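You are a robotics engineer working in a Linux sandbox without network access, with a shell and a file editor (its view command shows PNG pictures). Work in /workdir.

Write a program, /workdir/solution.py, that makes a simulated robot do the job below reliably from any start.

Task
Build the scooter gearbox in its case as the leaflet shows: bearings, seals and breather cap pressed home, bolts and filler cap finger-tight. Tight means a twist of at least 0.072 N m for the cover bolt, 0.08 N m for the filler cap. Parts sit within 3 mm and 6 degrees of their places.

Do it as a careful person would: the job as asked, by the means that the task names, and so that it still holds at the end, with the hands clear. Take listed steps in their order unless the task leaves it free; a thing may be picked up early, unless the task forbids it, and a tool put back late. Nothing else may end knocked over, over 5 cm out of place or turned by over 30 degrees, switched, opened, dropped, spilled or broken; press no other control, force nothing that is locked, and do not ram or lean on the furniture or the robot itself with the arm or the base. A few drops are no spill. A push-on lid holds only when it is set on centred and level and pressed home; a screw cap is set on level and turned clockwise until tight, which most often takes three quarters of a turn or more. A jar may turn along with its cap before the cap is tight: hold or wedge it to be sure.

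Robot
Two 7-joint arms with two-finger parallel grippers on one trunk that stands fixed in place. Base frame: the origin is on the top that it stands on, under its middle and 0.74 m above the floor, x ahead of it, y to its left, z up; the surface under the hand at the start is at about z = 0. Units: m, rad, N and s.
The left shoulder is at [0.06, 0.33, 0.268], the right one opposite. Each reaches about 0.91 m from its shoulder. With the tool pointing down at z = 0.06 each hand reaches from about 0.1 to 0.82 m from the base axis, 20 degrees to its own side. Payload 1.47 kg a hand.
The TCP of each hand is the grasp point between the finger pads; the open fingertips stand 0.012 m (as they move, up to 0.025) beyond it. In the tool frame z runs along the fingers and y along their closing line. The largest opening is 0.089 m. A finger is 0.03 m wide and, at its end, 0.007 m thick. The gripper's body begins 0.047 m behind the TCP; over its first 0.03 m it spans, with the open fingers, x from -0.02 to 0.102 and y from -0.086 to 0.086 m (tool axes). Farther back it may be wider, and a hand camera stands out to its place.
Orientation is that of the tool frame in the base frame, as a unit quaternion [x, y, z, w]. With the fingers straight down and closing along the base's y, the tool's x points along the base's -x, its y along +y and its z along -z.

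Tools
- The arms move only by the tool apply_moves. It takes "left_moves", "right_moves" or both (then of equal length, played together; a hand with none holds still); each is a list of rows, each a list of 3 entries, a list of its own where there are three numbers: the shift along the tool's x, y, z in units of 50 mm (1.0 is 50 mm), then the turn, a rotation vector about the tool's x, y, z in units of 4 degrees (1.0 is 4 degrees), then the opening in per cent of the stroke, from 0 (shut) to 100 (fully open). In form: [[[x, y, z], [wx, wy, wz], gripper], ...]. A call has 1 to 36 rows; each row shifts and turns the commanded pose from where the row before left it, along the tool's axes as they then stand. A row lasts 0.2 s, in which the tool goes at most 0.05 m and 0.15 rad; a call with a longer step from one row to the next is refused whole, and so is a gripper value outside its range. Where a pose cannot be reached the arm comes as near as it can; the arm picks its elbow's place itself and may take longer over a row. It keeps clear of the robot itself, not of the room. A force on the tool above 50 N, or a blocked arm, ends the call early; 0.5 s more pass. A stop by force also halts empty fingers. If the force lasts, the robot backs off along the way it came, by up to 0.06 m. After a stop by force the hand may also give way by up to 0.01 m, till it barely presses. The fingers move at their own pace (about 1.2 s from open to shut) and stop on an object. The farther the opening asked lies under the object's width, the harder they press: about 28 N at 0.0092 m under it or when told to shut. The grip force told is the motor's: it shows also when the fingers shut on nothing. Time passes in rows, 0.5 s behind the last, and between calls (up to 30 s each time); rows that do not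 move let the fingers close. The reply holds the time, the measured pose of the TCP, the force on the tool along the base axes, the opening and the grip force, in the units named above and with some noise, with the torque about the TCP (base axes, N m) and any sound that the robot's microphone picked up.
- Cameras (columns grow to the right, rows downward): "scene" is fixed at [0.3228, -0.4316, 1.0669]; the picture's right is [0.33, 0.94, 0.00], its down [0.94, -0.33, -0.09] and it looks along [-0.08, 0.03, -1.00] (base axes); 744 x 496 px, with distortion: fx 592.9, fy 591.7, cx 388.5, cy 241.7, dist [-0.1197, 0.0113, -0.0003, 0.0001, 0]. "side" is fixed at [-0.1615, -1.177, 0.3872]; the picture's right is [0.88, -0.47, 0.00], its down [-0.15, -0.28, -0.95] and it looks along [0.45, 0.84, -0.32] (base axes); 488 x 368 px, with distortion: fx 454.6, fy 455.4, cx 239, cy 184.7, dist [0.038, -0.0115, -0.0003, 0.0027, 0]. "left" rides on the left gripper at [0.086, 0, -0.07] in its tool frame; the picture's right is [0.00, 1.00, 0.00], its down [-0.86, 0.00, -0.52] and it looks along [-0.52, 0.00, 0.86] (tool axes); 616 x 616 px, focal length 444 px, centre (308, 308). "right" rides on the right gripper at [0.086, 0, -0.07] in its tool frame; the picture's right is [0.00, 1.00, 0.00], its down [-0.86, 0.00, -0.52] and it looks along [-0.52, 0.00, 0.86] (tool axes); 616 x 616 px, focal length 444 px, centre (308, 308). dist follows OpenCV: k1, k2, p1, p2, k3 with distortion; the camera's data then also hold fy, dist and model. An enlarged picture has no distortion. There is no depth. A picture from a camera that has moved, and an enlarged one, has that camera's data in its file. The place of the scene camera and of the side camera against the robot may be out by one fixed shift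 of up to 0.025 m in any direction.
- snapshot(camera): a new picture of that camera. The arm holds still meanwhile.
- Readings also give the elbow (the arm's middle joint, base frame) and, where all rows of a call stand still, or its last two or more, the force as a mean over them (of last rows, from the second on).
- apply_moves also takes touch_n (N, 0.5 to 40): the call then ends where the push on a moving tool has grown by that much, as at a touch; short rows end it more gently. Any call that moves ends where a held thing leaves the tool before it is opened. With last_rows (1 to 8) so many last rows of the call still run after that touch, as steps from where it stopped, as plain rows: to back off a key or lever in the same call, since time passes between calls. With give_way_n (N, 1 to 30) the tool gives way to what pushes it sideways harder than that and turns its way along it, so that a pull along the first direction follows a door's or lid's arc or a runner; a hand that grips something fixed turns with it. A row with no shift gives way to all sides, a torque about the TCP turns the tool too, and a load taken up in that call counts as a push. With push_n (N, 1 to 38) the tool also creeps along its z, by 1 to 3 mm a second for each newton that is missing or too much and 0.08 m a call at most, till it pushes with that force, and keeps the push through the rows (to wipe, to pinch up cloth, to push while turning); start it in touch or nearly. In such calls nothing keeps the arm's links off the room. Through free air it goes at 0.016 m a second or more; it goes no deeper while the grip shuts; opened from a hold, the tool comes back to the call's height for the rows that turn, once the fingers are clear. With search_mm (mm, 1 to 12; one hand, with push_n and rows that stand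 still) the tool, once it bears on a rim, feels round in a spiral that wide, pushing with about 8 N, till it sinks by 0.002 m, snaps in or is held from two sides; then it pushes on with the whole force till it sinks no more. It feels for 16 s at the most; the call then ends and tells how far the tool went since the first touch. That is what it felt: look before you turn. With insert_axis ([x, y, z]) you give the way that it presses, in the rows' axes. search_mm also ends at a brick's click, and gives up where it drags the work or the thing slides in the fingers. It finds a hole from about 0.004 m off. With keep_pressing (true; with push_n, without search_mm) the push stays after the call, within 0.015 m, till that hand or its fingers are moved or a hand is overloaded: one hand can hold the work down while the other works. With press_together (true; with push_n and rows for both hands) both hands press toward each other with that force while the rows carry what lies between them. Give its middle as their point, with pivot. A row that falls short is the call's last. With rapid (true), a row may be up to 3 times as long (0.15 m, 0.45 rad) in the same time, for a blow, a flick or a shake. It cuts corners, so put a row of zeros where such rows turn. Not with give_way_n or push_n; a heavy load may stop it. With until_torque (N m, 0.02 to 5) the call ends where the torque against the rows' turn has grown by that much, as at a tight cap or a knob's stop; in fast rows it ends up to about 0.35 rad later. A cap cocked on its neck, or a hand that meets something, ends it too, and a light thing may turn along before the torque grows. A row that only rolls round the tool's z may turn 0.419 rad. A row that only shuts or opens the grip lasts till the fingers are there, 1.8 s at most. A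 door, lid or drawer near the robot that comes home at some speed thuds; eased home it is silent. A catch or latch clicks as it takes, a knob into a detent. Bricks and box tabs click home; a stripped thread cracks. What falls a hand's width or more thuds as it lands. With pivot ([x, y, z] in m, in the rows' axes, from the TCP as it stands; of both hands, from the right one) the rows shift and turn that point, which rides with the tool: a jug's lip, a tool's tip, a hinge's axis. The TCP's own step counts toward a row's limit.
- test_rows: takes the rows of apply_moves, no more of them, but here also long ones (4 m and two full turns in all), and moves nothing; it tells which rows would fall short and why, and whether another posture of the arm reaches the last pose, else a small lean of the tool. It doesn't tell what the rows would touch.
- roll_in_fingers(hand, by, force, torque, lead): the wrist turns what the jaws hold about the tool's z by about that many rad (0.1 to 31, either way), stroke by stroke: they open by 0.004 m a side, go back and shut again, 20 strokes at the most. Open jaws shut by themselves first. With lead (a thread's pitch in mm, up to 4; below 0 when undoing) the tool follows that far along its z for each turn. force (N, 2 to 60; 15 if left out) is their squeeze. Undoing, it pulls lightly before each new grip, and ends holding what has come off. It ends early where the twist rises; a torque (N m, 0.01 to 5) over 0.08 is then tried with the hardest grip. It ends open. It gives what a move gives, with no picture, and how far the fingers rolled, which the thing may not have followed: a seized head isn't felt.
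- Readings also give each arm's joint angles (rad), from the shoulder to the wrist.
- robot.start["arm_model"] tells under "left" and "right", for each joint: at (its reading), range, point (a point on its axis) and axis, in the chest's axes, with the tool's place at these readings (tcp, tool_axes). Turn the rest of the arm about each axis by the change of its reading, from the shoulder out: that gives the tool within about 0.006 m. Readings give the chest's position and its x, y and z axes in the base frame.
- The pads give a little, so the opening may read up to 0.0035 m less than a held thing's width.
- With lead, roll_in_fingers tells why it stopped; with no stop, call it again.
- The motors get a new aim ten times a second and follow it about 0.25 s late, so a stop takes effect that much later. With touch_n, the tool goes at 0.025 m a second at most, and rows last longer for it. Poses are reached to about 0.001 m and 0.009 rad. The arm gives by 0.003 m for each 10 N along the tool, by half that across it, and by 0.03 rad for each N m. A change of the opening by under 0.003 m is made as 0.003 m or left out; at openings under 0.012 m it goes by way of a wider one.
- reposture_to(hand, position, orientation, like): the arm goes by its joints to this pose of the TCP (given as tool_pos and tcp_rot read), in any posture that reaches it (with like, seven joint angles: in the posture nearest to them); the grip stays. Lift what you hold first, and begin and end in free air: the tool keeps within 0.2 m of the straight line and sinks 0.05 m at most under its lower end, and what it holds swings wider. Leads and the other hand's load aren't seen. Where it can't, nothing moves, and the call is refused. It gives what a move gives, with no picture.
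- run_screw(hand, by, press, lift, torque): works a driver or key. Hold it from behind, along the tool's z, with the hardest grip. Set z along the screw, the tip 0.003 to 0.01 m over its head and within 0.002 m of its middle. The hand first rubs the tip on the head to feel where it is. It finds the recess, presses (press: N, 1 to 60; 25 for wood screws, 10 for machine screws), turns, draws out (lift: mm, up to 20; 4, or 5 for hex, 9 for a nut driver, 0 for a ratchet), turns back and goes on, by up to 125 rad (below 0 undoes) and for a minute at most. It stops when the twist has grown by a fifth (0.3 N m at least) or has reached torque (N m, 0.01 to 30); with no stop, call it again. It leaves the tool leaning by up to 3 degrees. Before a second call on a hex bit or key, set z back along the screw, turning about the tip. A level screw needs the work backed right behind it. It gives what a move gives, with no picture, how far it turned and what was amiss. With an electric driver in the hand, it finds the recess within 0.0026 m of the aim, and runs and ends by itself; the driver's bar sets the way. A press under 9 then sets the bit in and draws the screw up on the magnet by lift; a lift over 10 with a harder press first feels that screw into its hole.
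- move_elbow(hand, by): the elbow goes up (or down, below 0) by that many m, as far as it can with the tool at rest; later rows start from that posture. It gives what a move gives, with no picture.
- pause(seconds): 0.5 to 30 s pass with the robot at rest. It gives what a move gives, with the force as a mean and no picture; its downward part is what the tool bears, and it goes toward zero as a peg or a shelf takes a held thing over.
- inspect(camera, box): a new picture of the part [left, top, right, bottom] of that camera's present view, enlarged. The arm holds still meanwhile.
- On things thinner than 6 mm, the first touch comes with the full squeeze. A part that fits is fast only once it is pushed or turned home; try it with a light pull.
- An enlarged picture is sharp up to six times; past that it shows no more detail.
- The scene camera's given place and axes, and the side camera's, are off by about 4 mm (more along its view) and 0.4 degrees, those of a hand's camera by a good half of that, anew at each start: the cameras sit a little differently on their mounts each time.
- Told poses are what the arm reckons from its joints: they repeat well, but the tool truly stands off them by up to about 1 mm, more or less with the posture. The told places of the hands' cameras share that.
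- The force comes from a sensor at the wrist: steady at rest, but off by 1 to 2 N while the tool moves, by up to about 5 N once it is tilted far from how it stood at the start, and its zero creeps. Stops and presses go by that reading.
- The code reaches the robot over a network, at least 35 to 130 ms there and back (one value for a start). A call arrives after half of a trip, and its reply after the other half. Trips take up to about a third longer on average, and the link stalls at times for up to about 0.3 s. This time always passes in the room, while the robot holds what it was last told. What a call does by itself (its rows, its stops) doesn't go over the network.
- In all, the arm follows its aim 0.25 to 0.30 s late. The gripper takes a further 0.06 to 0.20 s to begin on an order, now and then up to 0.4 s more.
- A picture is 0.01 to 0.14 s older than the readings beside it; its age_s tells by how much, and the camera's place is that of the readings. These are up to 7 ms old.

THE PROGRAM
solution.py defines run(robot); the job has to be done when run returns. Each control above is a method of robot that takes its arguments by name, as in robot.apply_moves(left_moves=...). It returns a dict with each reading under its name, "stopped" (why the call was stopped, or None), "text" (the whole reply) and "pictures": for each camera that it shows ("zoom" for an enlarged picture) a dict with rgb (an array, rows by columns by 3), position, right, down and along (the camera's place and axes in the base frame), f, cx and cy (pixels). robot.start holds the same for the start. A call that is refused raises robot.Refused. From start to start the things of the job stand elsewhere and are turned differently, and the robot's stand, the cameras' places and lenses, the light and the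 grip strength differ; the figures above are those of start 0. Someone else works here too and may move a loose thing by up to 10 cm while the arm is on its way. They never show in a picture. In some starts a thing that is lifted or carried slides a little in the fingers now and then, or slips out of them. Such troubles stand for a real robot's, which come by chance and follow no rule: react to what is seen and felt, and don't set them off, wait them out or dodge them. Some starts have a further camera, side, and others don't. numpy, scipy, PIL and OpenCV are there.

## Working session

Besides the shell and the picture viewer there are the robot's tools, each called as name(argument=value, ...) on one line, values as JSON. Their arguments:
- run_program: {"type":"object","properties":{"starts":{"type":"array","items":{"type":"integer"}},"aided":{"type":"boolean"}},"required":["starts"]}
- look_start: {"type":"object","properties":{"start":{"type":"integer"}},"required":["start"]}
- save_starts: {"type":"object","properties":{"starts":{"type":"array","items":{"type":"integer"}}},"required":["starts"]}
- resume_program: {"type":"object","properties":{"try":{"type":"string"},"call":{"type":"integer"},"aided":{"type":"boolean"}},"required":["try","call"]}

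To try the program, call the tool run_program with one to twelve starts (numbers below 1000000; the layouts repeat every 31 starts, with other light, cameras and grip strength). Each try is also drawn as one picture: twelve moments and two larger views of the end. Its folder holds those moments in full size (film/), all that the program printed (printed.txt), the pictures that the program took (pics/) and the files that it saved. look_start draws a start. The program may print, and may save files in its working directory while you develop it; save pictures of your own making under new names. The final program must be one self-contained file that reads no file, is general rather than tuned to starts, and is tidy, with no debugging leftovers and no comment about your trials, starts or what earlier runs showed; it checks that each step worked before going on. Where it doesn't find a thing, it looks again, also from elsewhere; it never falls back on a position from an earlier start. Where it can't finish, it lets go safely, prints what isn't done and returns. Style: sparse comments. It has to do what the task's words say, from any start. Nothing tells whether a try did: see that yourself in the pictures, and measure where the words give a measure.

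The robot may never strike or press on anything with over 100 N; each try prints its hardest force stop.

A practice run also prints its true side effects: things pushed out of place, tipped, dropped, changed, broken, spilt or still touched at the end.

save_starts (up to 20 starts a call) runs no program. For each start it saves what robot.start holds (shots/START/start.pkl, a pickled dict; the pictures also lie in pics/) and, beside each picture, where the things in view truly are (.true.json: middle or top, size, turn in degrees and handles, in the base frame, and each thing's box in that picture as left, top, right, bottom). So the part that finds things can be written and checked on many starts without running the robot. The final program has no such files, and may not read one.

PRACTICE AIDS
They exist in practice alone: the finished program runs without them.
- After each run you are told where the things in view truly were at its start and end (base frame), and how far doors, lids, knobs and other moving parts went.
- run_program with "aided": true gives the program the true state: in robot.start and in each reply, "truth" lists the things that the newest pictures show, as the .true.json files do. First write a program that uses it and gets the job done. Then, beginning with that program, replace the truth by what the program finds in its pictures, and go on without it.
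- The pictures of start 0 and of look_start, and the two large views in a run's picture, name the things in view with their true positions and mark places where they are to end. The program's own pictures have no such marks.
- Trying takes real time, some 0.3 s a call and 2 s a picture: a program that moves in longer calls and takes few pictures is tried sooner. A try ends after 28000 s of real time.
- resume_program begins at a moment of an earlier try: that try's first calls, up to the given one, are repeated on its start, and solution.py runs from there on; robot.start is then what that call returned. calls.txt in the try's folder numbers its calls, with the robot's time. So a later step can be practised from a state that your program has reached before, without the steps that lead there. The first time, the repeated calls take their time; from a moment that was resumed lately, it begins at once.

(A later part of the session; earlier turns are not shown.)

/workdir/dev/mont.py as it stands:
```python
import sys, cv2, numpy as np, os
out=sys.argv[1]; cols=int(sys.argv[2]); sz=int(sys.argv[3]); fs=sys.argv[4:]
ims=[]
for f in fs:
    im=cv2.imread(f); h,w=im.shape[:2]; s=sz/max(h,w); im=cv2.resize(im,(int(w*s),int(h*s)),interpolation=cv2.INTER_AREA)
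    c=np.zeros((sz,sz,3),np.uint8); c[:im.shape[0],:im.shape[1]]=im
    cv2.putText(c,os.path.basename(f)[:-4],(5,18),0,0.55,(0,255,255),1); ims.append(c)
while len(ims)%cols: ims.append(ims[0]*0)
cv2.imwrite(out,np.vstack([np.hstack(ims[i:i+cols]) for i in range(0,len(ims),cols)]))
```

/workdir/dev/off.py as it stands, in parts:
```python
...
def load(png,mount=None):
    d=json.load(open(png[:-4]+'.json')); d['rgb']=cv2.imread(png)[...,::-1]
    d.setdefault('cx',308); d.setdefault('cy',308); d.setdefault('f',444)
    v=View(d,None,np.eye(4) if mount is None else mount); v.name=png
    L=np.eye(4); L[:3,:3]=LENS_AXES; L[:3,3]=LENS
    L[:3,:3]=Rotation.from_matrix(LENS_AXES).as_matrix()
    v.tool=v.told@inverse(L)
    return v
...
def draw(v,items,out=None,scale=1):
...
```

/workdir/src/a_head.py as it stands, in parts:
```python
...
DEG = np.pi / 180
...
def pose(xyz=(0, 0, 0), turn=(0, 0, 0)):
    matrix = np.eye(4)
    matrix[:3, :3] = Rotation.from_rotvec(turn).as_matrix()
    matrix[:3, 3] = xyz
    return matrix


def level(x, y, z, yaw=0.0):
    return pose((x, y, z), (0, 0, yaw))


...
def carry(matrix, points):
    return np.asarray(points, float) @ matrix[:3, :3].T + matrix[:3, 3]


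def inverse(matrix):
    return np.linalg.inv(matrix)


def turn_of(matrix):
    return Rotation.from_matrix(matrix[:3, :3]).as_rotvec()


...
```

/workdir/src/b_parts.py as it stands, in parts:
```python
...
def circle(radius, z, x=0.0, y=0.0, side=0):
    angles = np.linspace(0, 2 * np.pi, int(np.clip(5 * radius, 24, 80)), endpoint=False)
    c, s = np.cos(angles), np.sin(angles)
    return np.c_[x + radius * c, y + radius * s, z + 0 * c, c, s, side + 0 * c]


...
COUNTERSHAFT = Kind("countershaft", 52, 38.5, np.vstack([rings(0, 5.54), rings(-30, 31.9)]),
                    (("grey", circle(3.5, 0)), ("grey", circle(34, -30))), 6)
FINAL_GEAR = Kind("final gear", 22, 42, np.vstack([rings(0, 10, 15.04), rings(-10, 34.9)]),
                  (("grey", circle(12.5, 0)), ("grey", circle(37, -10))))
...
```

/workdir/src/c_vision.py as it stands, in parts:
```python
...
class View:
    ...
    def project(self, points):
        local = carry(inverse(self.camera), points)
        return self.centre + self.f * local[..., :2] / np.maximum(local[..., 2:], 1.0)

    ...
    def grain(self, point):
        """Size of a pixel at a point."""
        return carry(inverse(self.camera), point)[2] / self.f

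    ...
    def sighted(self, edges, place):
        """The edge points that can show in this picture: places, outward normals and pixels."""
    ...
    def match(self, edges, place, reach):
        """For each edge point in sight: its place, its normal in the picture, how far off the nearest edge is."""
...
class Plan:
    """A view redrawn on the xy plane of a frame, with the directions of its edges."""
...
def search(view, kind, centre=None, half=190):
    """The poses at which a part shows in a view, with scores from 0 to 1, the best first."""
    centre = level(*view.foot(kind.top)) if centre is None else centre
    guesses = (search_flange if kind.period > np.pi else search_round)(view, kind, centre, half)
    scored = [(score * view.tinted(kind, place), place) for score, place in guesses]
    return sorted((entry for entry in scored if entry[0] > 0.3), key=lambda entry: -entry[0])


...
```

```bash
cd /workdir; cat > dev/show.sh <<'EOF'
#!/bin/bash
# show.sh run [from-call] [to-call]: condensed log
f=$(ls -d /workdir/runs/$1*|head -1)/log.txt
awk -v a=${2:-0} -v b=${3:-99999} '/^[0-9]+ /{n=$1} n>=a && n<=b' $f | grep -v -E '^[0-9]+ (inspec|snapsh|repost ->.*o=[0-9./]*$)' | sed -E 's/ w=\[-?0\. +-?0\. +-?0\. *\]//; s/ w=\[ *-?0\. +-?0\. +-?0\. *\]//; s/apply_ //; s/ +/ /g; s/stopped in row/row/; s/ \(right hand\)//' | cut -c1-${W:-220}
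EOF
chmod +x dev/show.sh; dev/show.sh 011 | grep -E -v '^[0-9]+ r[0-9]+ d=[^w]* g=[0-9.]+ ->' ; python dev/mont.py /tmp/m.jpg 4 480 $(ls runs/011_start0/fit*.jpg | tail -12) $(ls runs/011_start0/pics/*right.png | tail -5 | sed -n '1p;2p;4p;5p')
```

```text
 look output shaft [ 0.23 -3.13 0.59] 0.67
132 r3 d=[ 3.1 -0.2 36.4] g=28.8 touch_n=5 -> t=208 p=[ 426.9 -486.7 131.8] yaw=90.1 tilt=[0.2 0. ] F=[-0.2 -0.1 0.1] T=[ 0. -0.04 -0.01] o=28.8/0
133 r13 d=[ 0. 0. 36.] g=28.8 touch_n=5 -> t=211 p=[ 427. -486.5 95.2] yaw=90.1 tilt=[0.2 0. ] F=[-0.4 0.2 0. ] T=[-0.04 -0.07 -0.01] o=28.8/0
 grip 16.80 [ 0.11 0.79 -0.19]
 hold [ 0.81 0. -3.39] [ 0.74 -0.27 -2.87] [-0.07 -0.37] 0.73
 locate [-0.39 -0.11 0.34] -0.01 0.71
141 r3 d=[ 0.1 0.6 33.9] w=[ 0.2 -0.1 -0. ] g=0.0 touch_n=8 -> t=221 p=[ 240.2 -476.4 128.5] yaw=90.1 tilt=[0.1 0.1] F=[-0.3 0. -1.9] T=[ 0. -0.05 -0.01] o=16.8/28
142 r3 d=[0. 0.1 8. ] g=0.0 touch_n=8 -> t=222 p=[ 239.9 -476.3 120. ] yaw=90.1 tilt=[0.1 0.1] F=[-0.1 -0.2 -2. ] T=[ 0.03 -0.03 -0.01] o=16.8/28
 lined [ -0.19 0.07 -92.28]
143 r7 d=[ 0. 0.1 13. ] g=0.0 touch_n=6 -> t=224 p=[ 239.8 -476.4 109.4] yaw=90.1 tilt=[0.1 0.1] F=[-0.1 0. -1.9] T=[-0.03 -0.02 -0.01] o=16.8/28 STOP row 7: touch
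 sunk [ 0.18 -0.04 2.12] [-0.1 0. -1.9]
 rest [0.58 0.24 0.22] [ 0.49 -0.51] 0.62
===== output shaft at call 149
 look input shaft [-1.45 0.34 0.29] 0.70
154 r3 d=[-0.4 1.5 36.7] g=26.7 touch_n=5 -> t=238 p=[ 416.9 -317.6 121.1] yaw=90.2 tilt=[0.1 0.1] F=[-0.5 -0.3 0.4] T=[ 0.04 -0.08 -0.01] o=26.7/0
155 r14 d=[ 0. 0. 36.] g=26.7 touch_n=5 -> t=241 p=[ 417.1 -317.6 85.1] yaw=90.2 tilt=[0.2 0. ] F=[-0.1 0. -0.2] T=[ 0.01 -0.02 0. ] o=26.7/0
 grip 14.70 [-0.01 0.12 0.01]
 hold [ 0.14 0. -3.19] [-0.54 -0.33 -2.7 ] [-0.22 -0.56] 0.63
 locate [-0.2 -0.27 -0.1 ] 0.03 0.64
163 r6 d=[ 0.8 0.9 84.6] w=[ 0.4 -0.3 -0. ] g=0.0 touch_n=8 -> t=256 p=[ 240.2 -372. 116.3] yaw=-90.3 tilt=[-0.2 0. ] F=[-0.2 0. -1. ] T=[-0.02 -0.03 -0.02] o=14.7/28
164 r3 d=[0. 0.1 8. ] g=0.0 touch_n=8 -> t=257 p=[ 240.4 -372.2 108.2] yaw=-90.3 tilt=[-0.2 0. ] F=[-0.1 -0.3 -1.1] T=[ 0.05 -0.02 -0.01] o=14.7/28
 lined [ 0.42 0.39 -82.23]
166 r2 d=[0. 0. 4.] g=0.0 touch_n=8 -> t=259 p=[ 240.4 -372. 108.5] yaw=-90.3 tilt=[-0.7 -0.4] F=[-0.1 -0.2 -1. ] T=[ 0.05 -0.04 -0.01] o=14.7/27
 lined [ -0.36 0.03 -81.92]
167 r7 d=[ 0. 0.1 13. ] g=0.0 touch_n=6 -> t=261 p=[ 240.5 -372.2 97.3] yaw=-90.3 tilt=[-0.8 -0.3] F=[-0.8 0.1 0.5] T=[ 0. -0.01 -0.01] o=14.7/28 STOP row 7: touch
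 sunk [-0.02 0.1 1.87] [-0.8 0.1 0.5]
 rest [-0.22 1.38 2.51] [1.52 2.7 ] 0.42
===== input shaft at call 173
 look countershaft [-1.93 -0.04 -0.49] 0.97
178 r3 d=[ 0.1 -1.9 37.5] g=26.7 touch_n=5 -> t=273 p=[ 421.1 -402.6 90. ] yaw=-89.8 tilt=[-0.2 -0. ] F=[-0.2 -0.3 0.1] T=[ 0.04 -0.04 -0.02] o=26.7/0
179 r8 d=[ 0. 0. 18.5] g=26.7 touch_n=5 -> t=276 p=[ 422.1 -402.3 72.5] yaw=-89.8 tilt=[-0.2 -0. ] F=[-0.2 -0.4 0.2] T=[ 0.05 -0.04 -0.01] o=26.7/0
 grip 14.70 [ 0.21 -0.03 0.49]
 hold [-0.14 0. 14.79] [-0.72 -0.2 15.03] [-2.77 -0.17] 0.42
 locate [-0.03 0.04 0.13] -0.00 0.59
187 r5 d=[ 2.9 0.1 74.6] w=[ 0. -1.8 -0. ] g=0.0 touch_n=8 -> t=290 p=[ 240.1 -423.9 113.8] yaw=89.6 tilt=[0.3 2.9] F=[-1. -0.1 -3.4] T=[-0.01 -0.16 -0.02] o=14.7/28
188 r3 d=[0.4 0. 8. ] g=0.0 touch_n=8 -> t=291 p=[ 240.4 -423.9 105.8] yaw=89.6 tilt=[0.3 2.9] F=[-0.5 -0.2 -3.3] T=[ 0.02 -0.08 -0.01] o=14.7/28
 lined [ 0.42 0.26 -52.31]
190 r2 d=[0.2 0. 4. ] g=0.0 touch_n=8 -> t=293 p=[ 240.3 -423.7 106.6] yaw=89.7 tilt=[0.3 2.9] F=[-0.4 -0.2 -3.2] T=[ 0. -0.06 -0.01] o=14.7/28
 lined [ 0.32 0.46 -51.51]
192 r2 d=[0.2 0. 4. ] g=0.0 touch_n=8 -> t=295 p=[ 240.4 -423.6 105.7] yaw=89.6 tilt=[0.3 2.9] F=[-0.4 -0.2 -3.4] T=[ 0.01 -0.06 -0.01] o=14.7/28
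 lined [ 0.42 0.56 -52.41]
194 r2 d=[0.2 0. 4. ] g=0.0 touch_n=8 -> t=296 p=[ 240.3 -423.6 106.2] yaw=89.6 tilt=[0.3 2.9] F=[-0.6 -0.2 -3.7] T=[ 0.02 -0.1 -0.01] o=14.7/28
 lined [ 0.32 0.56 -51.91]
===== counter above at call 196
197 r14 d=[ 1.3 0.1 26. ] g=0.0 touch_n=6 -> t=301 p=[ 240.7 -424.3 93.6] yaw=89.6 tilt=[0.3 2.9] F=[ 0.3 -0.8 -2.6] T=[ 0. -0.07 -0.03] o=14.7/28 STOP row 11: touch
 sunk [ 0.59 -0.27 9.49] [ 0.3 -0.8 -2.6]
 [ 0.69 -1.47 7.29]
 rest [-0.45 -4.36 3.61] [-1.22 -6.7 ] 0.25
===== countershaft at call 206
 look final gear [-3.4 0.72 -0.67] 0.83
211 r3 d=[-0.8 3.4 37.7] g=42.0 touch_n=5 -> t=315 p=[ 272.5 -648.7 54. ] yaw=90.2 tilt=[0.1 0.1] F=[-0.4 0. 0.1] T=[-0.01 -0.07 -0.01] o=42.0/0
212 r7 d=[ 0. 0. 16.5] g=42.0 touch_n=5 -> t=317 p=[ 272. -648.5 36.9] yaw=90.2 tilt=[0.1 0.1] F=[-0.2 -0.3 0.4] T=[ 0.04 -0.03 0. ] o=42.0/0
 grip 30.00 [-0.21 0.03 -0.44]
 hold [ 0.1 0. 15.67] [-0.27 -0.08 15.82] [0.48 0.11] 0.74
 locate [-0.1 0.17 0.47] 0.02 0.54
===== gear above at call 220
221 r1 d=[-0.1 -0.1 -0.7] w=[-0.1 0.2 -0. ] g=0.0 touch_n=8 -> t=328 p=[ 240.5 -476.9 160.3] yaw=89.8 tilt=[-0.2 -0.4] F=[-0.2 0. -3.2] T=[ 0. -0.04 0. ] o=30.0/28
222 r3 d=[-0.1 -0. 8. ] g=0.0 touch_n=8 -> t=329 p=[ 240.2 -476.6 152.7] yaw=89.8 tilt=[-0.2 -0.4] F=[-0.1 -0.1 -3.3] T=[ 0.01 -0.03 -0.01] o=30.0/27
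 lined [ -0.09 0.22 -21.49]
223 r36 d=[-0.6 -0.1 70.1] g=0.0 touch_n=6 -> t=334 p=[ 240.4 -477.3 111.7] yaw=90.0 tilt=[-0.2 -0.1] F=[-0.1 0. -2.2] T=[-0.01 0. 0. ] o=30.0/28 STOP row 24: touch
 sunk [ 0.16 -0.42 31.51] [-0.1 0. -2.2]
 [ 0.92 -1.9 28.71]
```

View /tmp/m.jpg

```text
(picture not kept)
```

```bash
cd /workdir; cat >> dev/off.py <<'EOF'
import pickle,base64,zlib
def state(run,name=None):
    d=glob.glob(f'/workdir/runs/{run}*')[0]
    r=[r for r in map(json.loads,open(d+'/state.jsonl')) if name in (None,r['name'])][-1]
    return pickle.loads(zlib.decompress(base64.b64decode(r['state'])))
def pics(run,kind='zoom'): return sorted(glob.glob(glob.glob(f'/workdir/runs/{run}*')[0]+f'/pics/*{kind}.png'))
def plan_img(v,frame,half,step,rs=()):
    p=Plan(v,frame,half,step); im=np.ascontiguousarray(np.clip(p.rgb[...,::-1]*p.valid[...,None],0,255).astype(np.uint8))
    for r in rs: cv2.circle(im,(p.middle*16,p.middle*16),int(r/step*16),(0,255,0),1,cv2.LINE_AA,4)
    return im
def refine(obs,make,p0,steps,reach=(1.0,.5,.3)):
    """obs: [(view, pose, spread)], make(params)->edges; alternate pose fits and a joint solve."""
    from scipy.optimize import least_squares
    p=np.array(p0,float); poses=[o[1] for o in obs]
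    for rc in np.repeat(reach,2):
        data=[]
        E=make(p)
        for (v,_,sp),pl in zip(obs,poses):
            idx=np.array([len(v.sighted(E[i:i+1],pl)[0])>0 for i in range(len(E))])
            pts,n,off,w=v.match(E,pl,rc); tgt=(v.project(pts)*n).sum(1)+off
            data.append((idx,n,tgt,w,v.grain(pl[:3,3])))
        def res(x):
            E=make(x[:len(p)]); out=[(x[:len(p)]-p0)/steps*0.3]
            for k,((v,st,sp),pl,(idx,n,tgt,w,g)) in enumerate(zip(obs,poses,data)):
                d=x[len(p)+6*k:len(p)+6*k+6]; P=pl@pose(d[:3],d[3:])
                r=((v.project(carry(P,E[idx,:3]))*n).sum(1)-tgt)*g/0.05*np.sqrt(w); r=r/np.sqrt(np.sqrt(1+(r/2)**2))
                c=inverse(st)@P; out+= [r,np.r_[c[:3,3],turn_of(c)]/sp]
            return np.concatenate(out)
        s=least_squares(res,np.r_[p,np.zeros(6*len(obs))],x_scale=np.r_[steps,np.tile([.1,.1,.1,.002,.002,.002],len(obs))],max_nfev=15)
        p=s.x[:len(p)]; poses=[pl@pose(s.x[len(p)+6*k:][:3],s.x[len(p)+6*k:][3:6]) for k,pl in enumerate(poses)]
    return p,poses
np.set_printoptions(precision=2,suppress=True,linewidth=200)
EOF
cat > dev/t5.py <<'EOF'
exec(open('/workdir/dev/off.py').read())
m=state('011')['mount']; P=pics('011'); print([p[-12:] for p in P])
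vs=[load(p,m) for p in P]
c=vs[6]; g=vs[9]
a=plan_img(c,level(421.8,-402.2,28),42,0.1,(31.9,38.5)); b=plan_img(g,level(272.1,-648.5,12),45,0.107,(34.9,42))
cv2.imwrite('/tmp/t.jpg',np.hstack([a,cv2.resize(b,a.shape[1::-1])]))
EOF
python dev/t5.py
```

```text
['157_zoom.png', '166_zoom.png', '176_zoom.png', '181_zoom.png', '190_zoom.png', '202_zoom.png', '208_zoom.png', '217_zoom.png', '238_zoom.png', '243_zoom.png', '252_zoom.png']
```

View /tmp/t.jpg

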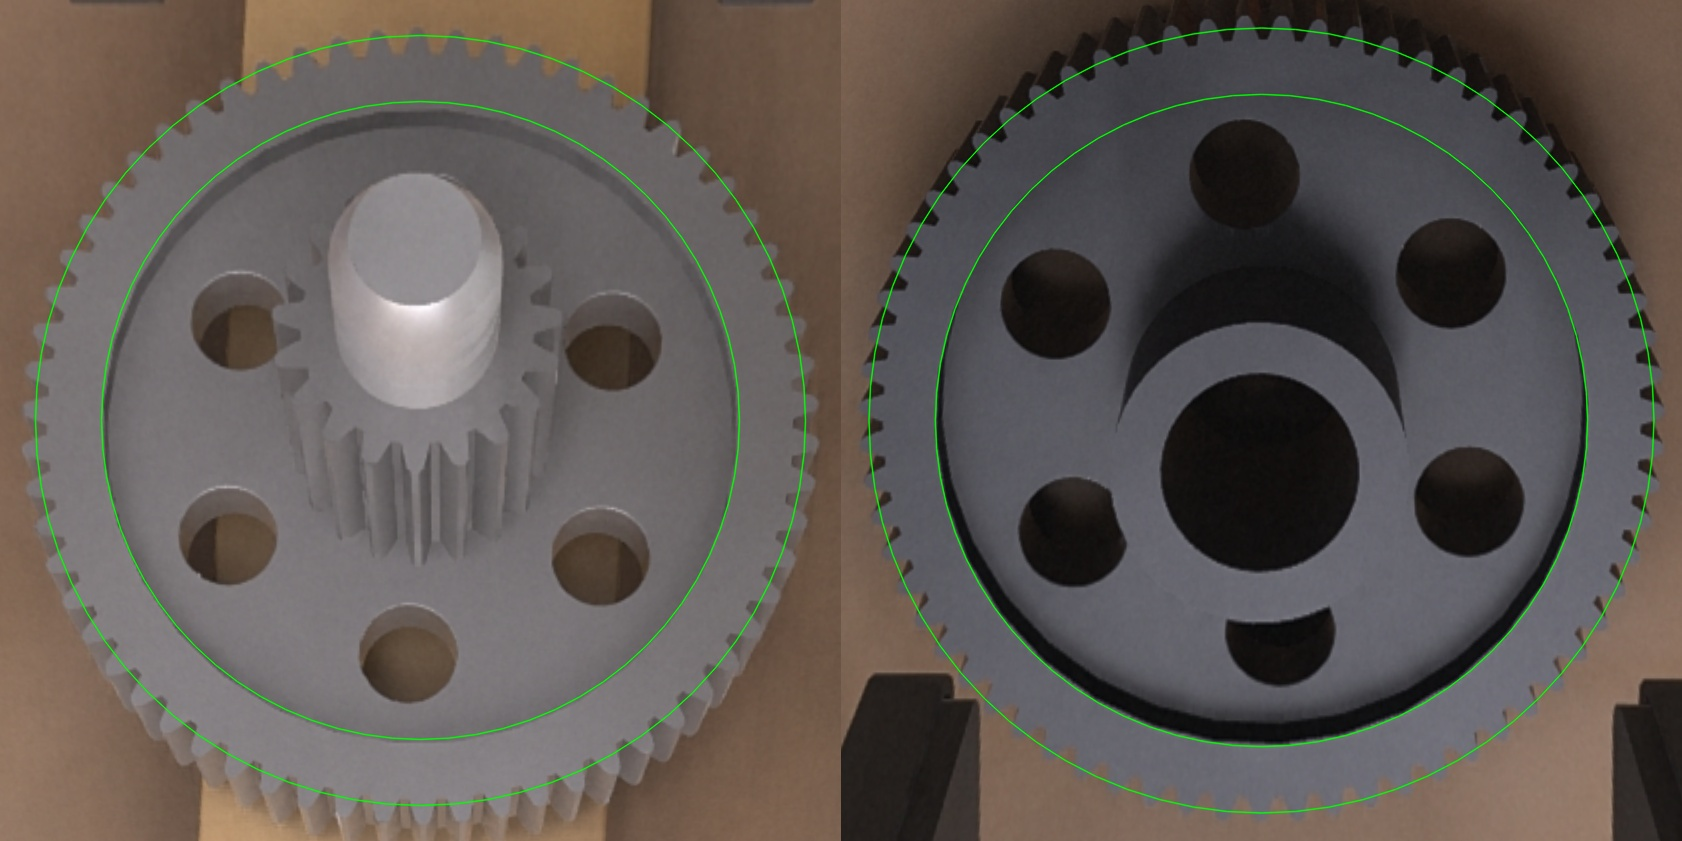

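```bash
cd /workdir; cat > dev/t5.py <<'EOF'
exec(open('/workdir/dev/off.py').read())
m=state('011')['mount']; P=pics('011'); vs=[load(p,m) for p in P]
S=[load(p,m) for p in pics('010')[:12]]
def holes(R,r,z): return np.vstack([circle(5,z,R*np.cos(a),R*np.sin(a))+np.c_[(r-5)*circle(5,0)[:,3:5],np.zeros((25,4))] for a in np.arange(6)*np.pi/3])
def circ(r,z,side=0):
    c=circle(16,z,side=side); c[:,:2]*=r/16; return c
mk=lambda p: np.vstack([circ(p[0],0),circ(p[1],p[2],-1),circ(p[1],p[3],-1),holes(p[4],p[5],p[3])])
sp=np.array([1,1,.3,.003,.003,.05])
hold=vs[7].tool@pose((-.14,0,14.8),(0,np.pi,0))
obs=[(vs[6],level(421.6,-402.2,58,33*DEG),sp),(vs[7],level(*hold[:3,3],(33+180)*DEG),sp)]
for v in S[4:8]:
    g=search(v,COUNTERSHAFT)[:1]
    if g and g[0][0]>.7: obs.append((v,level(*g[0][1][:3,3],33*DEG),sp))
p,poses=refine(obs,mk,[5.54,31.7,-30.5,-33,21.6,5.0],np.array([.1,.5,1,1,.5,.3]),(1.5,1,.5,.3))
print(p,[ (P[:3,3],P[:2,2]/DEG) for P in poses])
ims=[draw(o[0],[(mk(p),P,(0,255,0))]) for o,P in zip(obs,poses)][:3]
mk=lambda p: np.vstack([circ(p[0],0),circ(p[6],0),circ(p[1],p[2],-1),circ(p[1],p[3],-1),holes(p[4],p[5],p[3])])
hold=vs[10].tool@pose((.1,0,15.7),(0,np.pi,0))
obs=[(vs[9],level(272.1,-648.5,22,26*DEG),sp),(vs[10],level(*hold[:3,3],(26)*DEG),sp)]
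for v in S[2:4]:
    g=search(v,FINAL_GEAR)[:1]
    if g and g[0][0]>.6: obs.append((v,level(*g[0][1][:3,3],26*DEG),sp))
p,poses=refine(obs,mk,[10,34.7,-10,-13,24.4,5.9,15.04],np.array([.1,.5,1,1,.5,.3,.05]),(1.5,1,.5,.3))
print(p,[ (P[:3,3],P[:2,2]/DEG) for P in poses])
ims2=[draw(o[0],[(mk(p),P,(0,255,0))]) for o,P in zip(obs,poses)][:3]
cv2.imwrite('/tmp/t.jpg',np.vstack([np.hstack(ims),np.hstack(ims2)]))
EOF
python dev/t5.py
```

```text
[  5.58  32.56 -32.54 -33.76  22.     4.88] [(array([ 421.65, -402.34,   57.87]), array([-0.13, -0.3 ])), (array([ 240.29, -422.16,  173.83]), array([-0.96, -0.61])), (array([ 422.06, -401.99,   57.85]), array([-0.03, -0.23])), (array([ 422.06, -401.95,   57.9 ]), array([-0.02, -0.21])), (array([ 421.97, -402.16,   58.15]), array([-0.08, -0.15]))]
[  9.87  34.84  -9.7  -12.55  24.95   5.93  15.02] [(array([ 272.12, -648.8 ,   21.64]), array([-0.06, -0.11])), (array([ 240.7 , -477.09,  143.94]), array([0.19, 0.36])), (array([ 272.6 , -647.94,   22.09]), array([-0.06, -0.34])), (array([ 272.58, -647.9 ,   21.81]), array([-0.06, -0.34]))]
```

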